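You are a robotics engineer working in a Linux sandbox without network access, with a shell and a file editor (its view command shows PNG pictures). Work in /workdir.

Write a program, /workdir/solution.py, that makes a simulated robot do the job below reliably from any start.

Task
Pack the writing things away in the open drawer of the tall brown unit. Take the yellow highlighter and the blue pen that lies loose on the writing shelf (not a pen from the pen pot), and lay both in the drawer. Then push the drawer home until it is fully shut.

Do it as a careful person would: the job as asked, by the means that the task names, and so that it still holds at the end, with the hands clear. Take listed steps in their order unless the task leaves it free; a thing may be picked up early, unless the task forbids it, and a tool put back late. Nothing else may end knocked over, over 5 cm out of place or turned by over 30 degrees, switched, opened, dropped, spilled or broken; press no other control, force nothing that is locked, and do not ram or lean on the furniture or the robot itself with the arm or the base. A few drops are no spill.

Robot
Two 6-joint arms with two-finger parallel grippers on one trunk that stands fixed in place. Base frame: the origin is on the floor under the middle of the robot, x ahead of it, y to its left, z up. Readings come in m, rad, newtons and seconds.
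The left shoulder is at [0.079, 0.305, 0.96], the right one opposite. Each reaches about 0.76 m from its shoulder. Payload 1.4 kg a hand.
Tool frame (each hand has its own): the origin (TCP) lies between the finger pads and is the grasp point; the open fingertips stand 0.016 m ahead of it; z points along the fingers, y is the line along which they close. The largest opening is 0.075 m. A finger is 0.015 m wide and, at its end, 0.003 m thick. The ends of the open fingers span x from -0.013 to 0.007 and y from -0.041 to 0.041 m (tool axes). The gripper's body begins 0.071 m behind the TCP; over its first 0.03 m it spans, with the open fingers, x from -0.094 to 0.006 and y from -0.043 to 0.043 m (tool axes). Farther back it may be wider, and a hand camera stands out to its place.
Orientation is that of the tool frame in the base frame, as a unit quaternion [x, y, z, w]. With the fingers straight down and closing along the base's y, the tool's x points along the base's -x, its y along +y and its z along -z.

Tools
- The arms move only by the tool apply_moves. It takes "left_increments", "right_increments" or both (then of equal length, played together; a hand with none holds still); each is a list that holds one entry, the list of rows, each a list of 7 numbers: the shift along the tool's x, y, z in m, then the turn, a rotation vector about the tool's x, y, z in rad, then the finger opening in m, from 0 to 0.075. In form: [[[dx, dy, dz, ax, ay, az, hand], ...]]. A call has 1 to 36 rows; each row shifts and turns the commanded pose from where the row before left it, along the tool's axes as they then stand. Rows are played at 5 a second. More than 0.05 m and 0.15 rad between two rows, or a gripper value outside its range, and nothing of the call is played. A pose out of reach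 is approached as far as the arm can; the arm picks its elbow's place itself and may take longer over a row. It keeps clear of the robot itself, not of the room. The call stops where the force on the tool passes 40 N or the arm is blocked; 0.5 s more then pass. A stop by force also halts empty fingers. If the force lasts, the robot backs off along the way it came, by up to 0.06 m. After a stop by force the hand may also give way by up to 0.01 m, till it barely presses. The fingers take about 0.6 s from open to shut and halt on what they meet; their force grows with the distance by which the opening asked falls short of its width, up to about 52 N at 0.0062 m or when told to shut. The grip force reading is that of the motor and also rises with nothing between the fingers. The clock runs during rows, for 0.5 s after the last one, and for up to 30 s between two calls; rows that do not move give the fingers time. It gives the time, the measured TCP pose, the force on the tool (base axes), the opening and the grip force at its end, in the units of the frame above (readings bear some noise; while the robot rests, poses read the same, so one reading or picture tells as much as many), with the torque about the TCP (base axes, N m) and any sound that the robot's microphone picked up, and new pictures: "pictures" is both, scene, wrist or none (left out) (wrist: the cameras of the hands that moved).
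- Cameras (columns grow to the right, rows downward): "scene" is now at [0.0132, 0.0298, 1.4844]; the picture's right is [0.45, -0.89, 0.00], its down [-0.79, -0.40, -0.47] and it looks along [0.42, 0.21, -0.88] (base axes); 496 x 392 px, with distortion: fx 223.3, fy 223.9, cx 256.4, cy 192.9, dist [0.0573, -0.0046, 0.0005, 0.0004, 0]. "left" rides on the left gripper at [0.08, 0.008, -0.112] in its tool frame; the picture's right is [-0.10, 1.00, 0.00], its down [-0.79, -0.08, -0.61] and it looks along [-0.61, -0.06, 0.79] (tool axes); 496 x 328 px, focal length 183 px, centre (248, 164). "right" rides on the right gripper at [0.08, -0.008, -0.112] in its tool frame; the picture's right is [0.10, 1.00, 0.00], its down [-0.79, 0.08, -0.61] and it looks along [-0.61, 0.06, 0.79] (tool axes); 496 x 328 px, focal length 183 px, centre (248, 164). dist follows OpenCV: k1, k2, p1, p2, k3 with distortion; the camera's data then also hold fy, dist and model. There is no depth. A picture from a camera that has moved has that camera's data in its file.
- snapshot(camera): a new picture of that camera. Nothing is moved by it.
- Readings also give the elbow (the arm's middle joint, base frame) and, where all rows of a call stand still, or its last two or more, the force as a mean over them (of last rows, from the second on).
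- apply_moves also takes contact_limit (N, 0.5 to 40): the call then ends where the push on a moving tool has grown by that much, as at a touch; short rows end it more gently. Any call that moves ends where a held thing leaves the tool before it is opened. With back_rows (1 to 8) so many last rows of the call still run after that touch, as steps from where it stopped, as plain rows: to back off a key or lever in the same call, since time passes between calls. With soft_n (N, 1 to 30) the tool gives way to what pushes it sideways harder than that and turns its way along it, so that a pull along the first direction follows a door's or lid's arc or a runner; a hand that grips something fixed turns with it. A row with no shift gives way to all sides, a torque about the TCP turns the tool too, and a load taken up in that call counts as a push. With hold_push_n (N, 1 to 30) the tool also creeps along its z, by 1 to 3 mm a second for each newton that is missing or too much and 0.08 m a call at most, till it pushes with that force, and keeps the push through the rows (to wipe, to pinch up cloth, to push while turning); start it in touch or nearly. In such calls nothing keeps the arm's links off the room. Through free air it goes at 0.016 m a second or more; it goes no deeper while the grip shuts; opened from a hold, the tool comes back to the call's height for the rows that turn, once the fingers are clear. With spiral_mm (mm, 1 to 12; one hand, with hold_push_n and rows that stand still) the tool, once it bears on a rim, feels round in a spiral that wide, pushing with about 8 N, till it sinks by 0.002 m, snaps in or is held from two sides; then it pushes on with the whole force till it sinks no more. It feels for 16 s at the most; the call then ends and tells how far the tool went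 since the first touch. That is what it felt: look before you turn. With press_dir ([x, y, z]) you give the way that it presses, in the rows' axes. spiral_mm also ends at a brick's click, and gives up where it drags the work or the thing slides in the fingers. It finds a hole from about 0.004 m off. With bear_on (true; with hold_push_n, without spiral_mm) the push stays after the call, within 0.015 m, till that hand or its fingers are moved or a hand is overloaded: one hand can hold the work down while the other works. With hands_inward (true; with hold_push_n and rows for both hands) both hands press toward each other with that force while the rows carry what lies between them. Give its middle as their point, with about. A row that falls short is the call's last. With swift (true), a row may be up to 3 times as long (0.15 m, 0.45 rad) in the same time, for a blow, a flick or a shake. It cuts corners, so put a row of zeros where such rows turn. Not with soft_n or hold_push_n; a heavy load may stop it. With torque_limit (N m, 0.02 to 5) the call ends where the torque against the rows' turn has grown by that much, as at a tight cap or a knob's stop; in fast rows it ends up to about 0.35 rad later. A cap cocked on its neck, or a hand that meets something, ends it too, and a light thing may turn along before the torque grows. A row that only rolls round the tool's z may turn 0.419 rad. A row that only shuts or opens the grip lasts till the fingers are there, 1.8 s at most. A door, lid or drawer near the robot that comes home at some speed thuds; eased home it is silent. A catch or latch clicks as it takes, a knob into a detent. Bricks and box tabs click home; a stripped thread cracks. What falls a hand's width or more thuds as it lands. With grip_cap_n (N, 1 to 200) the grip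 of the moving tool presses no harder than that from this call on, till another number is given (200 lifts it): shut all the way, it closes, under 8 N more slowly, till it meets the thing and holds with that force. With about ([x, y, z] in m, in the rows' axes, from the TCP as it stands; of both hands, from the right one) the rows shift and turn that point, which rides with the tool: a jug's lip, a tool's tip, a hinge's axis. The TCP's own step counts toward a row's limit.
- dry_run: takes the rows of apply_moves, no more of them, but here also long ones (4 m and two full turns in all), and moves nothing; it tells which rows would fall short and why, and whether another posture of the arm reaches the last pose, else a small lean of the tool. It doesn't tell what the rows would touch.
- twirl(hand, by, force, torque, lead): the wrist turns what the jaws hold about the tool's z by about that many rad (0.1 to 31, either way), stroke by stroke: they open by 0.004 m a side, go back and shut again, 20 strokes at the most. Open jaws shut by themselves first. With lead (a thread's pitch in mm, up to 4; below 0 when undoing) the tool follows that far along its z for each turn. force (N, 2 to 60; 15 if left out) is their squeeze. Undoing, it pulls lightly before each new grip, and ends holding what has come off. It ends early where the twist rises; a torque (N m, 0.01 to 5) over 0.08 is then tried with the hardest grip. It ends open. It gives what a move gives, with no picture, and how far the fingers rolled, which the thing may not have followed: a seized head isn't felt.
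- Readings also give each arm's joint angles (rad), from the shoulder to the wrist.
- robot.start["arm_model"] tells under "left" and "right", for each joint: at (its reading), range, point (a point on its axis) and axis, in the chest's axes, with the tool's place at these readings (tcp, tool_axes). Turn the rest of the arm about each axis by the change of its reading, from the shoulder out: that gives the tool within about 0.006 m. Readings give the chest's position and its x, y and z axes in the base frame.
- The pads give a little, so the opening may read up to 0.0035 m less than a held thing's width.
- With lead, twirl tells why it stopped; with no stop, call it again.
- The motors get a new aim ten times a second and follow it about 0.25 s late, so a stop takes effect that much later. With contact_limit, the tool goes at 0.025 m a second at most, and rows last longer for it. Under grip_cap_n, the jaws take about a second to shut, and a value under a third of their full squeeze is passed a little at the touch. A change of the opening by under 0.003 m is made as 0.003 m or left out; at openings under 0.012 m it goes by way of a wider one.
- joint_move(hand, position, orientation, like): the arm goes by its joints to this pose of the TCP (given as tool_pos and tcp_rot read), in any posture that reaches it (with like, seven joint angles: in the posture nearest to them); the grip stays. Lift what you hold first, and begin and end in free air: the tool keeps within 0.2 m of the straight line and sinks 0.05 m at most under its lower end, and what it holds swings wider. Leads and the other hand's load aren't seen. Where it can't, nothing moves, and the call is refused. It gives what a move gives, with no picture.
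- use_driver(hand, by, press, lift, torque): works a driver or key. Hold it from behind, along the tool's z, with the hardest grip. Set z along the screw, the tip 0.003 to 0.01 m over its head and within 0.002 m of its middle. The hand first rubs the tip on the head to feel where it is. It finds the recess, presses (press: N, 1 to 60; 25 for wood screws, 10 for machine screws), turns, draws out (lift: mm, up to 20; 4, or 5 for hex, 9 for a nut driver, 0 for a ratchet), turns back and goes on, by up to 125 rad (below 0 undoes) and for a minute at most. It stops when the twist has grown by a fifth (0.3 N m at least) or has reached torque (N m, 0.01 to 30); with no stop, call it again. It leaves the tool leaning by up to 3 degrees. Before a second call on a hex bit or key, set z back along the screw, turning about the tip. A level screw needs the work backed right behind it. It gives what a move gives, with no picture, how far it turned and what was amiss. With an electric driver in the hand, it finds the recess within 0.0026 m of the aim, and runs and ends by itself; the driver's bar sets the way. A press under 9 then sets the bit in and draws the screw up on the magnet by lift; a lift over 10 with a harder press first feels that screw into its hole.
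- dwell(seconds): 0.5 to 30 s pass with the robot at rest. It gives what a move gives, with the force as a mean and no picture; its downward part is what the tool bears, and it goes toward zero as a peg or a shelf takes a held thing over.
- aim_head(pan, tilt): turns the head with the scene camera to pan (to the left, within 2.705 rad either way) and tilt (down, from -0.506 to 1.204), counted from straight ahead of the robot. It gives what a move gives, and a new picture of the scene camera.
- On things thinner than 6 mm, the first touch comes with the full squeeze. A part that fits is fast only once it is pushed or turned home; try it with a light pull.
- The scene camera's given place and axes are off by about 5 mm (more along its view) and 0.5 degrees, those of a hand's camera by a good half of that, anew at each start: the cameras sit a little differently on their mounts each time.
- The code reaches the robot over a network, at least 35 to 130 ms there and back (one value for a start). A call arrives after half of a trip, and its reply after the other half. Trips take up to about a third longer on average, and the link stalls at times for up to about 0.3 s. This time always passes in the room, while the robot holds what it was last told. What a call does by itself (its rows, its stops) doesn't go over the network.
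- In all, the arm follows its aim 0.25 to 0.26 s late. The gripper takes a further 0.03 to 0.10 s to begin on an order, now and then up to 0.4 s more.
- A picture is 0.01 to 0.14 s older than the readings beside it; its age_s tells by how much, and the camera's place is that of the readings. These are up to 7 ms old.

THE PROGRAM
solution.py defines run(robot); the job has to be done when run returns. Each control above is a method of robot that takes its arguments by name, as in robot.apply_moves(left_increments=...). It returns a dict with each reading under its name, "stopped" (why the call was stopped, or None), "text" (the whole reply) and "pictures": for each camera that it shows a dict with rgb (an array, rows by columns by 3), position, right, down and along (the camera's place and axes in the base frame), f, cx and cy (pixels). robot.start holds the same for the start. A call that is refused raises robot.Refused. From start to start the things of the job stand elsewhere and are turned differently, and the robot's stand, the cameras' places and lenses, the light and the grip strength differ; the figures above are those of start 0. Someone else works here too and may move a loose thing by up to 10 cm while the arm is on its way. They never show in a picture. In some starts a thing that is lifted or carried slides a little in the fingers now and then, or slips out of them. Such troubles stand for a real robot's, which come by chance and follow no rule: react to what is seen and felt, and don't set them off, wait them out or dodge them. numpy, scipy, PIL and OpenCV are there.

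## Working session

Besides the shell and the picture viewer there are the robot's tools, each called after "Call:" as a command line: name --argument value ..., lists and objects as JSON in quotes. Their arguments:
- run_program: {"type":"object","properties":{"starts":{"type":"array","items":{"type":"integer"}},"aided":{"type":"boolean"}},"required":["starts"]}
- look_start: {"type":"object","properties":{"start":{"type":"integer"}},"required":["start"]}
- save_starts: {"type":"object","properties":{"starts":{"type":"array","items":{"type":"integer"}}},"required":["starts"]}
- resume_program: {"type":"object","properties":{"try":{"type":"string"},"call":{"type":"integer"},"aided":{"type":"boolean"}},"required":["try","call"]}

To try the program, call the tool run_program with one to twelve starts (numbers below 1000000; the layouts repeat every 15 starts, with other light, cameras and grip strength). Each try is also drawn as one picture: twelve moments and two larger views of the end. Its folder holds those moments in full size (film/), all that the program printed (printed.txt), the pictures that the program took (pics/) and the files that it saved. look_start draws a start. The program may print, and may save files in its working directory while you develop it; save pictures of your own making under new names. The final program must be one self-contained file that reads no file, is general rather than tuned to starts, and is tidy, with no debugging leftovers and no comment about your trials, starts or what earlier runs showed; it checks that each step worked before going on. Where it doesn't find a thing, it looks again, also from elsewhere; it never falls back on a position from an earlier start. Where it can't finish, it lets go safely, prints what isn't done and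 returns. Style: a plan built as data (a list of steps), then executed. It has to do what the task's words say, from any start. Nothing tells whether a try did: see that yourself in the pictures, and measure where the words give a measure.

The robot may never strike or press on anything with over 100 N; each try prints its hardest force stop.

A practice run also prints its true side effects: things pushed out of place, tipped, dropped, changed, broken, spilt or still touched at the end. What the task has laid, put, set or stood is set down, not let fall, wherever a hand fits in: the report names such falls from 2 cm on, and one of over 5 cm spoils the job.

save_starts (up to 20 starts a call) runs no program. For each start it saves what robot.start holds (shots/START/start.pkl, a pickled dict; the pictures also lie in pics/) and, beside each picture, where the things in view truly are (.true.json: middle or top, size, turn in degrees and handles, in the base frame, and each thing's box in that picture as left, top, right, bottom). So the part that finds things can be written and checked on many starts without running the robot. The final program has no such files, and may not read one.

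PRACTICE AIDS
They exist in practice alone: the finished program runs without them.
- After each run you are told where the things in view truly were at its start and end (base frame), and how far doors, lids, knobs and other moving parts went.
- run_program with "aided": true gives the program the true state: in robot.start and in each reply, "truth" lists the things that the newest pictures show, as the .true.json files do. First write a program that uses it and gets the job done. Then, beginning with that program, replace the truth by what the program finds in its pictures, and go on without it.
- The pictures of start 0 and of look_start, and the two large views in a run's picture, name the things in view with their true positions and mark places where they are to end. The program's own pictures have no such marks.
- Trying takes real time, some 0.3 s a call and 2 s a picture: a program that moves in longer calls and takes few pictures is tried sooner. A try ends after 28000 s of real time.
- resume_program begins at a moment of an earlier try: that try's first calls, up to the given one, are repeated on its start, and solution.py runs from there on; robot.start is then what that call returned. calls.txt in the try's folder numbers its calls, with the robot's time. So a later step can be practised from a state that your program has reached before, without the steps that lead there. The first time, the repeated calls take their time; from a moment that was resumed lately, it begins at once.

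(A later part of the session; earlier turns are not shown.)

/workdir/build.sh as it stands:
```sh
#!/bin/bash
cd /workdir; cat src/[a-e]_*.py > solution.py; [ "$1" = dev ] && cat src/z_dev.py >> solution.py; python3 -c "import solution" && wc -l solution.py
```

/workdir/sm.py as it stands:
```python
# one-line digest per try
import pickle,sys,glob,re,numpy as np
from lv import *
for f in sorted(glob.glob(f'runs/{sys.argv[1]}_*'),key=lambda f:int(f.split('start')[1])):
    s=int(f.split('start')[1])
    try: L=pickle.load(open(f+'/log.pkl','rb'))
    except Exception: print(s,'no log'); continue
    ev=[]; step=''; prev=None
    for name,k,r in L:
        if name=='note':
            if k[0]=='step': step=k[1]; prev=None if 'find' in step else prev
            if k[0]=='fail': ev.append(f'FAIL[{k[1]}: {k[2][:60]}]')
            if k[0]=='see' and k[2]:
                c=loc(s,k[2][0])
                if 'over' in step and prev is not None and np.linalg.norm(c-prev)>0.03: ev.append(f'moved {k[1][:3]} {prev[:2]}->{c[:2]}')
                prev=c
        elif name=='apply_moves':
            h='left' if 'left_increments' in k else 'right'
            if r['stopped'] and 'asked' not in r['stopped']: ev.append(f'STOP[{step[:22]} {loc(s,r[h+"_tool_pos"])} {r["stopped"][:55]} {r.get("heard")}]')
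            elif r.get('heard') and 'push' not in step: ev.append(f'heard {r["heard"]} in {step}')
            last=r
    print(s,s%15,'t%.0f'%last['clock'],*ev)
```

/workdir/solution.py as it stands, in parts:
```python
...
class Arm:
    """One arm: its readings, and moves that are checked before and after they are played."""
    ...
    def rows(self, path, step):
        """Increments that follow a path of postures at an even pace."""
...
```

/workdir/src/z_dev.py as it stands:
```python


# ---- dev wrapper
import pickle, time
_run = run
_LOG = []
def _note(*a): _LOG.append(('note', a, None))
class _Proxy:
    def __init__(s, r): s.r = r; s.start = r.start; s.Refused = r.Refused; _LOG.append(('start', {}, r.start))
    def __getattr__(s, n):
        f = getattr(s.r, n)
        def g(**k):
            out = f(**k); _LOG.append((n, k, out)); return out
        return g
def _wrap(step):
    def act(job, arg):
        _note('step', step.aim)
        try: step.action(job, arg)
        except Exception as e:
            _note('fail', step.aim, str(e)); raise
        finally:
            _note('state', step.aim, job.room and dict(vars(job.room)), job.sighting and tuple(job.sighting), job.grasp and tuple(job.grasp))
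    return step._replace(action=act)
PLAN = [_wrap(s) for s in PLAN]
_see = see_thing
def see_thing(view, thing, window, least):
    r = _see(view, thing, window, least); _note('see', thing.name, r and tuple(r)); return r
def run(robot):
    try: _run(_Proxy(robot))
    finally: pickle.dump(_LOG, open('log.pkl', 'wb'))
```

Call:
run_program --starts '[37,42,33,36,39,40,41,44,53,64]'

```text
start 37: the program ran to its end; ended at 204 s after 112 calls; force stops 0; side effects: none; picture: runs/019_start37/film.png
truly, at the start (base frame, m): pen middle [0.178, 0.525, 0.725], turned -47.0 degrees; desk unit drawer1 top [0.567, 0.103, 0.733], turned -45.0 degrees; highlighter middle [0.389, 0.445, 0.751], turned 45.0 degrees; desk unit bottom drawer middle [0.527, 0.063, 0.756], slid to 0.2 (shut 0.0, open 0.3); faceted glass middle [0.226, 0.658, 0.782], turned 45.0 degrees; pen middle [0.308, 0.733, 0.795], turned -17.0 degrees; stoneware mug middle [0.304, 0.55, 0.787], turned -30.0 degrees; pencil middle [0.344, 0.694, 0.809], turned 106.0 degrees; marker pen middle [0.322, 0.715, 0.791], turned 152.0 degrees; booklet middle [0.132, 0.796, 0.786], turned -38.0 degrees; booklet middle [0.133, 0.798, 0.782], turned -38.0 degrees; letter middle [0.135, 0.813, 0.789], its own corners [[-0.026, 0.729, 0.789], [0.161, 0.633, 0.789], [0.295, 0.898, 0.786], [0.109, 0.993, 0.785]], 100% lying open; pen middle [0.363, 0.718, 0.795], turned 164.0 degrees; pen middle [0.356, 0.744, 0.795], turned -134.0 degrees; pen pot middle [0.335, 0.725, 0.769], turned 45.0 degrees; envelope middle [0.404, 0.08, 0.735], turned -47.0 degrees
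truly, at the end (base frame, m): pen middle [0.648, 0.153, 0.74], turned -43.0 degrees; highlighter middle [0.61, 0.264, 0.741], turned -46.0 degrees; desk unit bottom drawer middle [0.669, 0.205, 0.756], slid to 0.0 (shut 0.0, open 0.3); faceted glass middle [0.226, 0.658, 0.782], turned 45.0 degrees; stoneware mug middle [0.304, 0.55, 0.787], turned -30.0 degrees; booklet middle [0.132, 0.796, 0.786], turned -38.0 degrees; booklet middle [0.133, 0.798, 0.782], turned -38.0 degrees; letter middle [0.135, 0.813, 0.789], its own corners [[-0.026, 0.729, 0.789], [0.161, 0.633, 0.789], [0.295, 0.898, 0.786], [0.109, 0.993, 0.785]], 100% lying open; pencil middle [0.344, 0.694, 0.809], turned 106.0 degrees; pen middle [0.308, 0.733, 0.795], turned -17.0 degrees; booklet middle [0.124, 0.815, 0.774], turned -45.0 degrees; booklet middle [0.124, 0.809, 0.763], turned -44.0 degrees; marker pen middle [0.322, 0.715, 0.791], turned 152.0 degrees; booklet middle [0.126, 0.809, 0.745], turned -44.0 degrees; magazine middle [0.12, 0.809, 0.736], turned -44.0 degrees; pencil middle [0.327, 0.756, 0.809], turned -75.0 degrees
truly, parts that move: desk unit bottom drawer slides from 0 (shut) to 300 (open) mm: 200 at the start, -0 to 200.4 on the way, 0 at the end; desk unit second drawer slides from 0 (shut) to 300 (open) mm: 0 at the start, 0 to 0 on the way, 0 at the end; desk unit top drawer slides from 0 (shut) to 300 (open) mm: 0 at the start, 0 to 0 on the way, 0 at the end
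Could not pick up the highlighter: the fingers did not keep hold of the highlighter.
Done: the highlighter and the pen lie in the drawer, and it is shut.

start 42: the program ran to its end; ended at 178 s after 85 calls; force stops 0; side effects: none; picture: runs/019_start42/film.png
truly, at the start (base frame, m): pen middle [0.32, 0.526, 0.725], turned -37.0 degrees; desk unit drawer1 top [0.673, 0.138, 0.733], turned -45.0 degrees; highlighter middle [0.495, 0.481, 0.751], turned 45.0 degrees; desk unit bottom drawer middle [0.633, 0.099, 0.756], slid to 0.2 (shut 0.0, open 0.3); envelope middle [0.51, 0.116, 0.735], turned -47.0 degrees; stoneware mug middle [0.411, 0.586, 0.787], turned -30.0 degrees; envelope middle [0.644, -0.021, 0.734], turned -44.0 degrees; envelope middle [0.646, -0.018, 0.733], turned -47.0 degrees; faceted glass middle [0.332, 0.693, 0.782], turned 45.0 degrees; envelope middle [0.554, 0.511, 0.741], turned 136.0 degrees; envelope middle [0.554, 0.513, 0.742], turned 142.0 degrees; envelope middle [0.609, 0.213, 0.733], turned -44.0 degrees; booklet middle [0.552, 0.514, 0.737], turned 136.0 degrees; booklet middle [0.545, 0.515, 0.729], turned 132.0 degrees; envelope middle [0.551, 0.504, 0.725], turned 139.0 degrees; envelope middle [0.554, 0.513, 0.732], turned 142.0 degrees
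truly, at the end (base frame, m): pen middle [0.688, 0.274, 0.74], turned 128.0 degrees; highlighter middle [0.743, 0.316, 0.742], turned -48.0 degrees; desk unit bottom drawer middle [0.775, 0.24, 0.756], slid to 0.0 (shut 0.0, open 0.3); faceted glass middle [0.332, 0.693, 0.782], turned 45.0 degrees; stoneware mug middle [0.411, 0.586, 0.787], turned -30.0 degrees; booklet middle [0.239, 0.832, 0.786], turned -38.0 degrees; booklet middle [0.239, 0.834, 0.782], turned -38.0 degrees; letter middle [0.241, 0.848, 0.789], its own corners [[0.08, 0.764, 0.789], [0.267, 0.669, 0.789], [0.401, 0.933, 0.786], [0.215, 1.028, 0.785]], 100% lying open; booklet middle [0.23, 0.85, 0.727], turned -47.0 degrees; pen middle [0.414, 0.768, 0.795], turned -17.0 degrees; pencil middle [0.45, 0.729, 0.809], turned 106.0 degrees; letter tray middle [0.234, 0.848, 0.747], turned -45.0 degrees; marker pen middle [0.428, 0.75, 0.791], turned 152.0 degrees
truly, parts that move: desk unit bottom drawer slides from 0 (shut) to 300 (open) mm: 200 at the start, 0 to 201.2 on the way, 0 at the end; desk unit second drawer slides from 0 (shut) to 300 (open) mm: 0 at the start, 0 to 0 on the way, 0 at the end; desk unit top drawer slides from 0 (shut) to 300 (open) mm: 0 at the start, 0 to 0 on the way, 0 at the end
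Done: the highlighter and the pen lie in the drawer, and it is shut.

start 33: the program ran to its end; ended at 162 s after 79 calls; force stops 0; side effects: none; picture: runs/019_start33/film.png
truly, at the start (base frame, m): pen middle [0.204, 0.47, 0.725], turned -45.0 degrees; desk unit drawer1 top [0.602, 0.068, 0.733], turned -45.0 degrees; highlighter middle [0.424, 0.41, 0.751], turned 45.0 degrees; desk unit bottom drawer middle [0.563, 0.028, 0.756], slid to 0.2 (shut 0.0, open 0.3); stoneware mug middle [0.34, 0.515, 0.787], turned -30.0 degrees; envelope middle [0.439, 0.045, 0.735], turned -47.0 degrees; envelope middle [0.483, 0.441, 0.741], turned 136.0 degrees; envelope middle [0.483, 0.443, 0.742], turned 142.0 degrees; booklet middle [0.481, 0.444, 0.737], turned 136.0 degrees; envelope middle [0.48, 0.434, 0.725], turned 139.0 degrees; booklet middle [0.474, 0.445, 0.729], turned 132.0 degrees; envelope middle [0.483, 0.442, 0.732], turned 142.0 degrees; booklet middle [0.477, 0.449, 0.722], turned 135.0 degrees; envelope middle [0.538, 0.142, 0.733], turned -44.0 degrees; crumpled wrapper middle [0.607, 0.087, 1.151], turned -45.0 degrees; faceted glass middle [0.262, 0.622, 0.782], turned 45.0 degrees
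truly, at the end (base frame, m): pen middle [0.664, 0.138, 0.741], turned -50.0 degrees; highlighter middle [0.646, 0.218, 0.741], turned -48.0 degrees; desk unit bottom drawer middle [0.704, 0.169, 0.756], slid to 0.0 (shut 0.0, open 0.3); faceted glass middle [0.262, 0.622, 0.782], turned 45.0 degrees; stoneware mug middle [0.34, 0.515, 0.787], turned -30.0 degrees; booklet middle [0.168, 0.761, 0.786], turned -38.0 degrees; booklet middle [0.168, 0.763, 0.782], turned -38.0 degrees; letter middle [0.17, 0.778, 0.789], its own corners [[0.009, 0.693, 0.789], [0.196, 0.598, 0.789], [0.331, 0.862, 0.786], [0.144, 0.958, 0.785]], 100% lying open; magazine middle [0.155, 0.774, 0.736], turned -44.0 degrees; pen middle [0.344, 0.697, 0.795], turned -17.0 degrees; pencil middle [0.379, 0.659, 0.809], turned 106.0 degrees; marker pen middle [0.357, 0.679, 0.791], turned 152.0 degrees; booklet middle [0.159, 0.779, 0.727], turned -47.0 degrees; letter tray middle [0.163, 0.778, 0.747], turned -45.0 degrees; pencil middle [0.362, 0.72, 0.809], turned -75.0 degrees; pen pot middle [0.371, 0.689, 0.769], turned 45.0 degrees
truly, parts that move: desk unit bottom drawer slides from 0 (shut) to 300 (open) mm: 200 at the start, 0 to 200.2 on the way, 0 at the end; desk unit second drawer slides from 0 (shut) to 300 (open) mm: 0 at the start, 0 to 0 on the way, 0 at the end; desk unit top drawer slides from 0 (shut) to 300 (open) mm: 0 at the start, 0 to 0 on the way, 0 at the end
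Done: the highlighter and the pen lie in the drawer, and it is shut.

start 36: the program ran to its end; ended at 158 s after 80 calls; force stops 0; side effects: none; picture: runs/019_start36/film.png
truly, at the start (base frame, m): pen middle [0.269, 0.404, 0.725], turned -39.0 degrees; desk unit drawer1 top [0.602, 0.068, 0.733], turned -45.0 degrees; highlighter middle [0.424, 0.41, 0.751], turned 45.0 degrees; desk unit bottom drawer middle [0.563, 0.028, 0.756], slid to 0.2 (shut 0.0, open 0.3); envelope middle [0.439, 0.045, 0.735], turned -47.0 degrees; envelope middle [0.538, 0.142, 0.733], turned -44.0 degrees; envelope middle [0.573, -0.092, 0.734], turned -44.0 degrees; envelope middle [0.575, -0.089, 0.733], turned -47.0 degrees; stoneware mug middle [0.34, 0.515, 0.787], turned -30.0 degrees; envelope middle [0.483, 0.44, 0.741], turned 136.0 degrees; envelope middle [0.483, 0.443, 0.742], turned 142.0 degrees; booklet middle [0.481, 0.443, 0.737], turned 136.0 degrees; envelope middle [0.48, 0.433, 0.725], turned 139.0 degrees; booklet middle [0.474, 0.444, 0.729], turned 132.0 degrees; crumpled wrapper middle [0.607, 0.087, 1.151], turned -45.0 degrees; envelope middle [0.483, 0.442, 0.732], turned 142.0 degrees
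truly, at the end (base frame, m): pen middle [0.665, 0.148, 0.741], turned -40.0 degrees; highlighter middle [0.67, 0.234, 0.742], turned -41.0 degrees; desk unit bottom drawer middle [0.704, 0.169, 0.756], slid to 0.0 (shut 0.0, open 0.3); faceted glass middle [0.262, 0.622, 0.782], turned 45.0 degrees; booklet middle [0.168, 0.761, 0.786], turned -38.0 degrees; stoneware mug middle [0.34, 0.515, 0.787], turned -30.0 degrees; booklet middle [0.169, 0.763, 0.782], turned -38.0 degrees; letter middle [0.17, 0.778, 0.789], its own corners [[0.009, 0.693, 0.789], [0.196, 0.598, 0.789], [0.331, 0.862, 0.786], [0.144, 0.958, 0.785]], 100% lying open; booklet middle [0.159, 0.773, 0.763], turned -44.0 degrees; magazine middle [0.155, 0.774, 0.736], turned -44.0 degrees; pen middle [0.344, 0.697, 0.795], turned -17.0 degrees; booklet middle [0.159, 0.779, 0.727], turned -47.0 degrees; pencil middle [0.379, 0.659, 0.809], turned 106.0 degrees; marker pen middle [0.357, 0.679, 0.791], turned 152.0 degrees; letter tray middle [0.163, 0.778, 0.747], turned -45.0 degrees; pencil middle [0.362, 0.72, 0.809], turned -75.0 degrees
truly, parts that move: desk unit bottom drawer slides from 0 (shut) to 300 (open) mm: 200 at the start, -0 to 200.4 on the way, 0 at the end; desk unit top drawer slides from 0 (shut) to 300 (open) mm: 0 at the start, 0 to 0 on the way, 0 at the end; desk unit second drawer slides from 0 (shut) to 300 (open) mm: 0 at the start, 0 to 0 on the way, 0 at the end
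Done: the highlighter and the pen lie in the drawer, and it is shut.

start 39: the program ran to its end; ended at 170 s after 84 calls; force stops 0; side effects: none; picture: runs/019_start39/film.png
truly, at the start (base frame, m): pen middle [0.268, 0.489, 0.725], turned -44.0 degrees; desk unit drawer1 top [0.638, 0.103, 0.733], turned -45.0 degrees; highlighter middle [0.46, 0.445, 0.751], turned 45.0 degrees; desk unit bottom drawer middle [0.598, 0.063, 0.756], slid to 0.2 (shut 0.0, open 0.3); envelope middle [0.475, 0.08, 0.735], turned -47.0 degrees; stoneware mug middle [0.375, 0.55, 0.787], turned -30.0 degrees; envelope middle [0.573, 0.177, 0.733], turned -44.0 degrees; envelope middle [0.518, 0.476, 0.741], turned 136.0 degrees; envelope middle [0.519, 0.478, 0.742], turned 142.0 degrees; booklet middle [0.516, 0.479, 0.737], turned 136.0 degrees; envelope middle [0.516, 0.469, 0.725], turned 139.0 degrees; booklet middle [0.509, 0.48, 0.729], turned 132.0 degrees; envelope middle [0.518, 0.478, 0.732], turned 142.0 degrees; booklet middle [0.512, 0.484, 0.722], turned 135.0 degrees; crumpled wrapper middle [0.642, 0.123, 1.151], turned -45.0 degrees; faceted glass middle [0.297, 0.658, 0.782], turned 45.0 degrees
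truly, at the end (base frame, m): pen middle [0.671, 0.169, 0.742], turned -46.0 degrees; highlighter middle [0.673, 0.257, 0.741], turned -47.0 degrees; desk unit bottom drawer middle [0.739, 0.205, 0.756], slid to 0.0 (shut 0.0, open 0.3); faceted glass middle [0.297, 0.658, 0.782], turned 45.0 degrees; booklet middle [0.203, 0.796, 0.786], turned -38.0 degrees; stoneware mug middle [0.375, 0.55, 0.787], turned -30.0 degrees; booklet middle [0.204, 0.798, 0.782], turned -38.0 degrees; letter middle [0.205, 0.813, 0.789], its own corners [[0.044, 0.729, 0.789], [0.231, 0.633, 0.789], [0.366, 0.898, 0.786], [0.179, 0.993, 0.785]], 100% lying open; booklet middle [0.195, 0.815, 0.727], turned -47.0 degrees; letter tray middle [0.198, 0.813, 0.747], turned -45.0 degrees; pen middle [0.379, 0.733, 0.795], turned -17.0 degrees; pencil middle [0.414, 0.694, 0.809], turned 106.0 degrees; marker pen middle [0.393, 0.715, 0.791], turned 152.0 degrees; pencil middle [0.398, 0.756, 0.809], turned -75.0 degrees; pen pot middle [0.406, 0.725, 0.769], turned 45.0 degrees; pen middle [0.434, 0.718, 0.795], turned 164.0 degrees
truly, parts that move: desk unit bottom drawer slides from 0 (shut) to 300 (open) mm: 200 at the start, -0 to 200.1 on the way, 0 at the end; desk unit second drawer slides from 0 (shut) to 300 (open) mm: 0 at the start, 0 to 0 on the way, 0 at the end; desk unit top drawer slides from 0 (shut) to 300 (open) mm: 0 at the start, 0 to 0 on the way, 0 at the end
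Done: the highlighter and the pen lie in the drawer, and it is shut.

start 40: the program ran to its end; ended at 161 s after 80 calls; force stops 0; side effects: none; picture: runs/019_start40/film.png
truly, at the start (base frame, m): pen middle [0.211, 0.482, 0.725], turned 135.0 degrees; desk unit drawer1 top [0.602, 0.068, 0.733], turned -45.0 degrees; highlighter middle [0.424, 0.41, 0.751], turned 45.0 degrees; desk unit bottom drawer middle [0.563, 0.028, 0.756], slid to 0.2 (shut 0.0, open 0.3); stoneware mug middle [0.34, 0.515, 0.787], turned -30.0 degrees; envelope middle [0.483, 0.443, 0.742], turned 142.0 degrees; envelope middle [0.483, 0.44, 0.741], turned 136.0 degrees; booklet middle [0.481, 0.443, 0.737], turned 136.0 degrees; booklet middle [0.474, 0.444, 0.729], turned 132.0 degrees; envelope middle [0.483, 0.442, 0.732], turned 142.0 degrees; envelope middle [0.48, 0.433, 0.725], turned 139.0 degrees; booklet middle [0.477, 0.449, 0.722], turned 135.0 degrees; envelope middle [0.439, 0.045, 0.735], turned -47.0 degrees; faceted glass middle [0.262, 0.622, 0.782], turned 45.0 degrees; pencil middle [0.379, 0.659, 0.809], turned 106.0 degrees; wallet middle [0.453, 0.594, 0.729], turned 55.0 degrees
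truly, at the end (base frame, m): pen middle [0.622, 0.182, 0.74], turned 131.0 degrees; highlighter middle [0.675, 0.275, 0.742], turned -43.0 degrees; desk unit bottom drawer middle [0.704, 0.169, 0.756], slid to 0.0 (shut 0.0, open 0.3); faceted glass middle [0.262, 0.622, 0.782], turned 45.0 degrees; stoneware mug middle [0.34, 0.515, 0.787], turned -30.0 degrees; booklet middle [0.168, 0.761, 0.786], turned -38.0 degrees; booklet middle [0.169, 0.763, 0.782], turned -38.0 degrees; letter middle [0.17, 0.778, 0.789], its own corners [[0.009, 0.693, 0.789], [0.196, 0.598, 0.789], [0.331, 0.862, 0.786], [0.144, 0.958, 0.785]], 100% lying open; booklet middle [0.159, 0.773, 0.763], turned -44.0 degrees; pen middle [0.344, 0.697, 0.795], turned -17.0 degrees; pencil middle [0.379, 0.659, 0.809], turned 106.0 degrees; booklet middle [0.161, 0.774, 0.745], turned -44.0 degrees; marker pen middle [0.357, 0.679, 0.791], turned 152.0 degrees; magazine middle [0.155, 0.774, 0.736], turned -44.0 degrees; booklet middle [0.159, 0.779, 0.727], turned -47.0 degrees; pencil middle [0.362, 0.72, 0.809], turned -75.0 degrees
truly, parts that move: desk unit bottom drawer slides from 0 (shut) to 300 (open) mm: 200 at the start, -0 to 200.3 on the way, 0 at the end; desk unit second drawer slides from 0 (shut) to 300 (open) mm: 0 at the start, 0 to 0 on the way, 0 at the end; desk unit top drawer slides from 0 (shut) to 300 (open) mm: 0 at the start, 0 to 0 on the way, 0 at the end
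Done: the highlighter and the pen lie in the drawer, and it is shut.

start 41: the program ran to its end; ended at 160 s after 79 calls; force stops 0; side effects: none; picture: runs/019_start41/film.png
truly, at the start (base frame, m): pen middle [0.319, 0.374, 0.725], turned 138.0 degrees; desk unit drawer1 top [0.602, 0.068, 0.733], turned -45.0 degrees; highlighter middle [0.424, 0.41, 0.751], turned 45.0 degrees; desk unit bottom drawer middle [0.563, 0.028, 0.756], slid to 0.2 (shut 0.0, open 0.3); envelope middle [0.439, 0.045, 0.735], turned -47.0 degrees; envelope middle [0.573, -0.092, 0.734], turned -44.0 degrees; envelope middle [0.575, -0.089, 0.733], turned -47.0 degrees; envelope middle [0.538, 0.142, 0.733], turned -44.0 degrees; stoneware mug middle [0.34, 0.515, 0.787], turned -30.0 degrees; envelope middle [0.483, 0.44, 0.741], turned 136.0 degrees; envelope middle [0.483, 0.443, 0.742], turned 142.0 degrees; envelope middle [0.48, 0.433, 0.725], turned 139.0 degrees; booklet middle [0.481, 0.443, 0.737], turned 136.0 degrees; booklet middle [0.474, 0.444, 0.729], turned 132.0 degrees; crumpled wrapper middle [0.607, 0.087, 1.151], turned -45.0 degrees; envelope middle [0.483, 0.442, 0.732], turned 142.0 degrees
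truly, at the end (base frame, m): pen middle [0.623, 0.185, 0.74], turned 134.0 degrees; highlighter middle [0.649, 0.233, 0.741], turned -46.0 degrees; desk unit bottom drawer middle [0.704, 0.169, 0.756], slid to 0.0 (shut 0.0, open 0.3); faceted glass middle [0.262, 0.622, 0.782], turned 45.0 degrees; stoneware mug middle [0.34, 0.515, 0.787], turned -30.0 degrees; booklet middle [0.168, 0.761, 0.786], turned -38.0 degrees; booklet middle [0.169, 0.763, 0.782], turned -38.0 degrees; letter middle [0.17, 0.778, 0.789], its own corners [[0.009, 0.693, 0.789], [0.196, 0.598, 0.789], [0.331, 0.862, 0.786], [0.144, 0.958, 0.785]], 100% lying open; pen middle [0.344, 0.697, 0.795], turned -17.0 degrees; magazine middle [0.155, 0.774, 0.736], turned -44.0 degrees; pencil middle [0.379, 0.659, 0.809], turned 106.0 degrees; marker pen middle [0.357, 0.679, 0.791], turned 152.0 degrees; booklet middle [0.159, 0.779, 0.727], turned -47.0 degrees; letter tray middle [0.163, 0.778, 0.747], turned -45.0 degrees; pencil middle [0.362, 0.72, 0.809], turned -75.0 degrees; pen middle [0.399, 0.683, 0.795], turned 164.0 degrees
truly, parts that move: desk unit bottom drawer slides from 0 (shut) to 300 (open) mm: 200 at the start, -0 to 200.2 on the way, 0 at the end; desk unit second drawer slides from 0 (shut) to 300 (open) mm: 0 at the start, 0 to 0 on the way, 0 at the end; desk unit top drawer slides from 0 (shut) to 300 (open) mm: 0 at the start, 0 to 0 on the way, 0 at the end
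Done: the highlighter and the pen lie in the drawer, and it is shut.

start 44: the program ran to its end; ended at 159 s after 79 calls; force stops 0; side effects: none; picture: runs/019_start44/film.png
truly, at the start (base frame, m): pen middle [0.221, 0.467, 0.725], turned 116.0 degrees; desk unit drawer1 top [0.602, 0.068, 0.733], turned -45.0 degrees; highlighter middle [0.424, 0.41, 0.751], turned 45.0 degrees; desk unit bottom drawer middle [0.563, 0.028, 0.756], slid to 0.2 (shut 0.0, open 0.3); envelope middle [0.439, 0.045, 0.735], turned -47.0 degrees; envelope middle [0.483, 0.44, 0.741], turned 136.0 degrees; envelope middle [0.483, 0.443, 0.742], turned 142.0 degrees; stoneware mug middle [0.34, 0.515, 0.787], turned -30.0 degrees; booklet middle [0.481, 0.443, 0.737], turned 136.0 degrees; booklet middle [0.474, 0.444, 0.729], turned 132.0 degrees; envelope middle [0.483, 0.442, 0.732], turned 142.0 degrees; envelope middle [0.48, 0.433, 0.725], turned 139.0 degrees; booklet middle [0.477, 0.449, 0.722], turned 135.0 degrees; envelope middle [0.538, 0.142, 0.733], turned -44.0 degrees; envelope middle [0.573, -0.092, 0.734], turned -44.0 degrees; envelope middle [0.575, -0.089, 0.733], turned -47.0 degrees
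truly, at the end (base frame, m): pen middle [0.624, 0.177, 0.74], turned 139.0 degrees; highlighter middle [0.651, 0.219, 0.741], turned -45.0 degrees; desk unit bottom drawer middle [0.704, 0.169, 0.756], slid to 0.0 (shut 0.0, open 0.3); faceted glass middle [0.262, 0.622, 0.782], turned 45.0 degrees; stoneware mug middle [0.34, 0.515, 0.787], turned -30.0 degrees; booklet middle [0.168, 0.761, 0.786], turned -38.0 degrees; booklet middle [0.169, 0.763, 0.782], turned -38.0 degrees; letter middle [0.17, 0.778, 0.789], its own corners [[0.009, 0.693, 0.789], [0.196, 0.598, 0.789], [0.331, 0.862, 0.786], [0.144, 0.958, 0.785]], 100% lying open; booklet middle [0.159, 0.773, 0.763], turned -44.0 degrees; booklet middle [0.161, 0.774, 0.745], turned -44.0 degrees; magazine middle [0.155, 0.774, 0.736], turned -44.0 degrees; pen middle [0.344, 0.697, 0.795], turned -17.0 degrees; pencil middle [0.379, 0.659, 0.809], turned 106.0 degrees; marker pen middle [0.357, 0.679, 0.791], turned 152.0 degrees; booklet middle [0.159, 0.779, 0.727], turned -47.0 degrees; letter tray middle [0.163, 0.778, 0.747], turned -45.0 degrees
truly, parts that move: desk unit bottom drawer slides from 0 (shut) to 300 (open) mm: 200 at the start, 0 to 200.5 on the way, 0 at the end; desk unit second drawer slides from 0 (shut) to 300 (open) mm: 0 at the start, 0 to 0 on the way, 0 at the end; desk unit top drawer slides from 0 (shut) to 300 (open) mm: 0 at the start, 0 to 0 on the way, 0 at the end
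Done: the highlighter and the pen lie in the drawer, and it is shut.

start 53: the program ran to its end; ended at 170 s after 82 calls; force stops 0; side effects: none; picture: runs/019_start53/film.png
truly, at the start (base frame, m): pen middle [0.13, 0.487, 0.725], turned 141.0 degrees; desk unit drawer1 top [0.532, 0.068, 0.733], turned -45.0 degrees; highlighter middle [0.354, 0.41, 0.751], turned 45.0 degrees; desk unit bottom drawer middle [0.492, 0.028, 0.756], slid to 0.2 (shut 0.0, open 0.3); envelope middle [0.369, 0.045, 0.735], turned -47.0 degrees; faceted glass middle [0.191, 0.622, 0.782], turned 45.0 degrees; stoneware mug middle [0.269, 0.515, 0.787], turned -30.0 degrees; booklet middle [0.097, 0.761, 0.786], turned -38.0 degrees; pencil middle [0.308, 0.659, 0.809], turned 106.0 degrees; pen middle [0.273, 0.697, 0.795], turned -17.0 degrees; booklet middle [0.098, 0.763, 0.782], turned -38.0 degrees; envelope middle [0.467, 0.142, 0.733], turned -44.0 degrees; envelope middle [0.502, -0.092, 0.734], turned -44.0 degrees; letter middle [0.099, 0.778, 0.789], its own corners [[-0.062, 0.693, 0.789], [0.125, 0.598, 0.789], [0.26, 0.862, 0.786], [0.073, 0.958, 0.785]], 100% lying open; marker pen middle [0.287, 0.679, 0.791], turned 152.0 degrees; envelope middle [0.504, -0.089, 0.733], turned -47.0 degrees
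truly, at the end (base frame, m): pen middle [0.568, 0.163, 0.741], turned -49.0 degrees; highlighter middle [0.568, 0.22, 0.741], turned -46.0 degrees; desk unit bottom drawer middle [0.633, 0.169, 0.756], slid to 0.0 (shut 0.0, open 0.3); faceted glass middle [0.191, 0.622, 0.782], turned 45.0 degrees; stoneware mug middle [0.269, 0.515, 0.787], turned -30.0 degrees; pencil middle [0.308, 0.659, 0.809], turned 106.0 degrees; booklet middle [0.097, 0.761, 0.786], turned -38.0 degrees; pen middle [0.273, 0.697, 0.795], turned -17.0 degrees; marker pen middle [0.287, 0.679, 0.791], turned 152.0 degrees; booklet middle [0.098, 0.763, 0.782], turned -38.0 degrees; letter middle [0.099, 0.778, 0.789], its own corners [[-0.062, 0.693, 0.789], [0.125, 0.598, 0.789], [0.26, 0.862, 0.786], [0.073, 0.958, 0.785]], 100% lying open; pencil middle [0.292, 0.72, 0.809], turned -75.0 degrees; booklet middle [0.089, 0.78, 0.774], turned -45.0 degrees; booklet middle [0.089, 0.773, 0.763], turned -44.0 degrees; pen middle [0.328, 0.683, 0.795], turned 164.0 degrees; magazine middle [0.089, 0.775, 0.754], turned -47.0 degrees
truly, parts that move: desk unit bottom drawer slides from 0 (shut) to 300 (open) mm: 200 at the start, -0 to 200.4 on the way, 0 at the end; desk unit second drawer slides from 0 (shut) to 300 (open) mm: 0 at the start, 0 to 0 on the way, 0 at the end; desk unit top drawer slides from 0 (shut) to 300 (open) mm: 0 at the start, 0 to 0 on the way, 0 at the end
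Done: the highlighter and the pen lie in the drawer, and it is shut.

start 64: the program ran to its end; ended at 166 s after 81 calls; force stops 0; side effects: none; picture: runs/019_start64/film.png
truly, at the start (base frame, m): pen middle [0.216, 0.401, 0.725], turned -37.0 degrees; desk unit drawer1 top [0.567, 0.032, 0.733], turned -45.0 degrees; highlighter middle [0.389, 0.375, 0.751], turned 45.0 degrees; desk unit bottom drawer middle [0.527, -0.008, 0.756], slid to 0.2 (shut 0.0, open 0.3); envelope middle [0.404, 0.01, 0.735], turned -47.0 degrees; stoneware mug middle [0.304, 0.479, 0.787], turned -30.0 degrees; envelope middle [0.448, 0.405, 0.741], turned 136.0 degrees; envelope middle [0.448, 0.407, 0.742], turned 142.0 degrees; booklet middle [0.446, 0.408, 0.737], turned 136.0 degrees; envelope middle [0.503, 0.107, 0.733], turned -44.0 degrees; envelope middle [0.448, 0.407, 0.732], turned 142.0 degrees; booklet middle [0.439, 0.409, 0.729], turned 132.0 degrees; envelope middle [0.445, 0.398, 0.725], turned 139.0 degrees; envelope middle [0.537, -0.127, 0.734], turned -44.0 degrees; booklet middle [0.442, 0.413, 0.722], turned 135.0 degrees; envelope middle [0.54, -0.124, 0.733], turned -47.0 degrees
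truly, at the end (base frame, m): pen middle [0.599, 0.151, 0.741], turned -45.0 degrees; highlighter middle [0.592, 0.217, 0.741], turned -46.0 degrees; desk unit bottom drawer middle [0.669, 0.134, 0.756], slid to 0.0 (shut 0.0, open 0.3); faceted glass middle [0.226, 0.587, 0.782], turned 45.0 degrees; stoneware mug middle [0.304, 0.479, 0.787], turned -30.0 degrees; booklet middle [0.132, 0.726, 0.786], turned -38.0 degrees; booklet middle [0.133, 0.728, 0.782], turned -38.0 degrees; letter middle [0.135, 0.742, 0.789], its own corners [[-0.026, 0.658, 0.789], [0.161, 0.562, 0.789], [0.295, 0.827, 0.786], [0.109, 0.922, 0.785]], 100% lying open; pen middle [0.308, 0.662, 0.795], turned -17.0 degrees; pencil middle [0.344, 0.623, 0.809], turned 106.0 degrees; booklet middle [0.124, 0.744, 0.774], turned -45.0 degrees; booklet middle [0.124, 0.738, 0.763], turned -44.0 degrees; marker pen middle [0.322, 0.644, 0.791], turned 152.0 degrees; booklet middle [0.126, 0.739, 0.745], turned -44.0 degrees; pencil middle [0.327, 0.685, 0.809], turned -75.0 degrees; magazine middle [0.12, 0.738, 0.736], turned -44.0 degrees
truly, parts that move: desk unit bottom drawer slides from 0 (shut) to 300 (open) mm: 200 at the start, -0 to 200.2 on the way, 0 at the end; desk unit top drawer slides from 0 (shut) to 300 (open) mm: 0 at the start, 0 to 0 on the way, 0 at the end; desk unit second drawer slides from 0 (shut) to 300 (open) mm: 0 at the start, 0 to 0 on the way, 0 at the end
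Done: the highlighter and the pen lie in the drawer, and it is shut.
```

```bash
cd /workdir && python3 sm.py 019; python3 lv.py 019_start42 'carry|lay|see the|push' 60
```

```text
33 3 t161
36 6 t157
37 7 t203 STOP[pick up the highlighte [0.141 0.367 0.797] stopped in row 5 (left hand): the held thing left the t None] FAIL[pick up the highlighter: the fingers did not keep hold of the highlighter] moved pen [0.038 0.591]->[0.053 0.546]
39 9 t169 moved hig [0.16  0.384]->[0.134 0.366]
40 10 t160
41 11 t159
42 12 t177
44 14 t158
53 8 t169
64 4 t165
== carry the highlighter to the drawer
29 l t48 rows 28 [-0.085  0.074  0.89 ] head -47 lean 16 pitch 11 w 0.0148 F [-9.6, 6.3, -2.2]   
   see highlighter [-0.082  0.07   0.882] ang 134 L 0.119 W 0.015 c 0.41
== lay the highlighter in the drawer
32 l t53 rows 13 [-0.072  0.076  0.787] head -45 lean 15 pitch 10 w 0.0148 F [-4.1, 1.9, 1.4]   
33 l t57 rows 15 [-0.07   0.073  0.753] head -45 lean 16 pitch 10 w 0.0148 F [-6.6, 2.3, 3.3] 18  
34 l t59 rows 4 [-0.068  0.071  0.755] head -45 lean 17 pitch 10 w 0.0289 F [-4.6, 2.2, 3.2]   
35 l t60 rows 4 [-0.071  0.08   0.767] head -46 lean 15 pitch 8 w 0.0289 F [3.7, -2.1, -2.6]   
37 l t63 rows 5 [-0.09   0.07   0.889] head -47 lean 14 pitch 12 w 0.0289 F [10.9, -6.6, 1.4]   
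== see the highlighter in the drawer
   see highlighter [-0.07   0.059  0.738] ang 134 L 0.119 W 0.016 c 0.44
== carry the pen to the drawer
63 l t114 rows 36 [-0.106  0.089  0.879] head -45 lean 8 pitch 8 w 0.0087 F [-11.2, 5.2, -2.4]   
64 l t115 rows 1 [-0.106  0.089  0.879] head -45 lean 8 pitch 9 w 0.0087 F [-6.8, 4.8, -1.5]   
   see pen [-0.104  0.115  0.871] ang 135 L 0.057 W 0.008 c 0.36
   see highlighter [-0.07   0.062  0.738] ang 134 L 0.118 W 0.016 c 0.41
== lay the pen in the drawer
67 l t124 rows 19 [-0.109  0.056  0.784] head -46 lean 15 pitch 6 w 0.0087 F [-12.3, 8.2, 1.2]   
68 l t127 rows 14 [-0.108  0.053  0.751] head -46 lean 15 pitch 7 w 0.0087 F [-4.1, 3.5, 3.4] 18  
69 l t129 rows 4 [-0.104  0.052  0.753] head -45 lean 17 pitch 7 w 0.0224 F [0.5, -0.6, 3.1]   
70 l t130 rows 5 [-0.107  0.061  0.773] head -46 lean 16 pitch 4 w 0.0228 F [-3.1, 2.9, -2.5]   
72 l t135 rows 11 [-0.111  0.071  0.889] head -45 lean 16 pitch 10 w 0.0228 F [-7.4, 5.1, -1.4]   
== see the pen in the drawer
   see pen [-0.108  0.058  0.738] ang 134 L 0.075 W 0.008 c 0.21
== push the drawer home
77 r t148 rows 21 [-0.259  0.096  0.78 ] head 44 lean -0 pitch 70 w 0.0000 F [-1.0, -1.0, 2.5]   
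78 r t155 rows 29 [-0.121  0.095  0.78 ] head 44 lean -0 pitch 70 w 0.0000 F [-5.2, -5.0, 3.6] 25  
79 r t163 rows 36 [-0.018  0.094  0.784] head 44 lean -0 pitch 69 w 0.0000 F [4.2, 4.7, 1.3] 22 stopped in row 36 (right hand): touch; the thud
80 r t164 rows 15 [-0.018  0.095  0.782] head 45 lean -0 pitch 68 w 0.0000 F [2.6, 2.6, -0.7] 25 stopped in row 4 (right hand): touch; the  
81 r t166 rows 9 [-0.099  0.098  0.773] head 44 lean -0 pitch 68 w 0.0000 F [5.1, 5.1, -3.9]   
```

```bash
cd /workdir && cat > src/y_fault.py <<'E'

# ---- practice only: open the fingers once, part way through a step
_FAULTS = FAULTS_HERE
_play = Arm.play
def _faulty(self, rows, **o):
    step = next((k[1] for n, k, r in reversed(_LOG) if n == 'note' and k[0] == 'step'), '')
    for f in _FAULTS:
        if step.startswith(f[0]) and self.opening == 0 and np.any(np.array(rows)[:, :6]):
            _FAULTS.remove(f); i = min(int(len(rows) * f[1]), len(rows) - 3); print('opened at row', i, 'of', len(rows))
            _play(self, [r[:6] + [0.03 if j >= i else 0] for j, r in enumerate(rows[:i + 3])], **o)
            _play(self, [[0] * 7] * 3)
            return 'the held thing left the tool'
    return _play(self, rows, **o)
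Arm.play = _faulty
E
cat > fault.sh <<'E'
#!/bin/bash
cd /workdir; ./build.sh dev; sed "s/FAULTS_HERE/$1/" src/y_fault.py >> solution.py
E
chmod +x fault.sh; ./fault.sh "[('carry the high', 0.85), ('carry the pen', 0.9)]"; tail -16 solution.py | head -5
```

```text
883 solution.py
    try: _run(_Proxy(robot))
    finally: pickle.dump(_LOG, open('log.pkl', 'wb'))

# ---- practice only: open the fingers once, part way through a step
_FAULTS = [('carry the high', 0.85), ('carry the pen', 0.9)]
```

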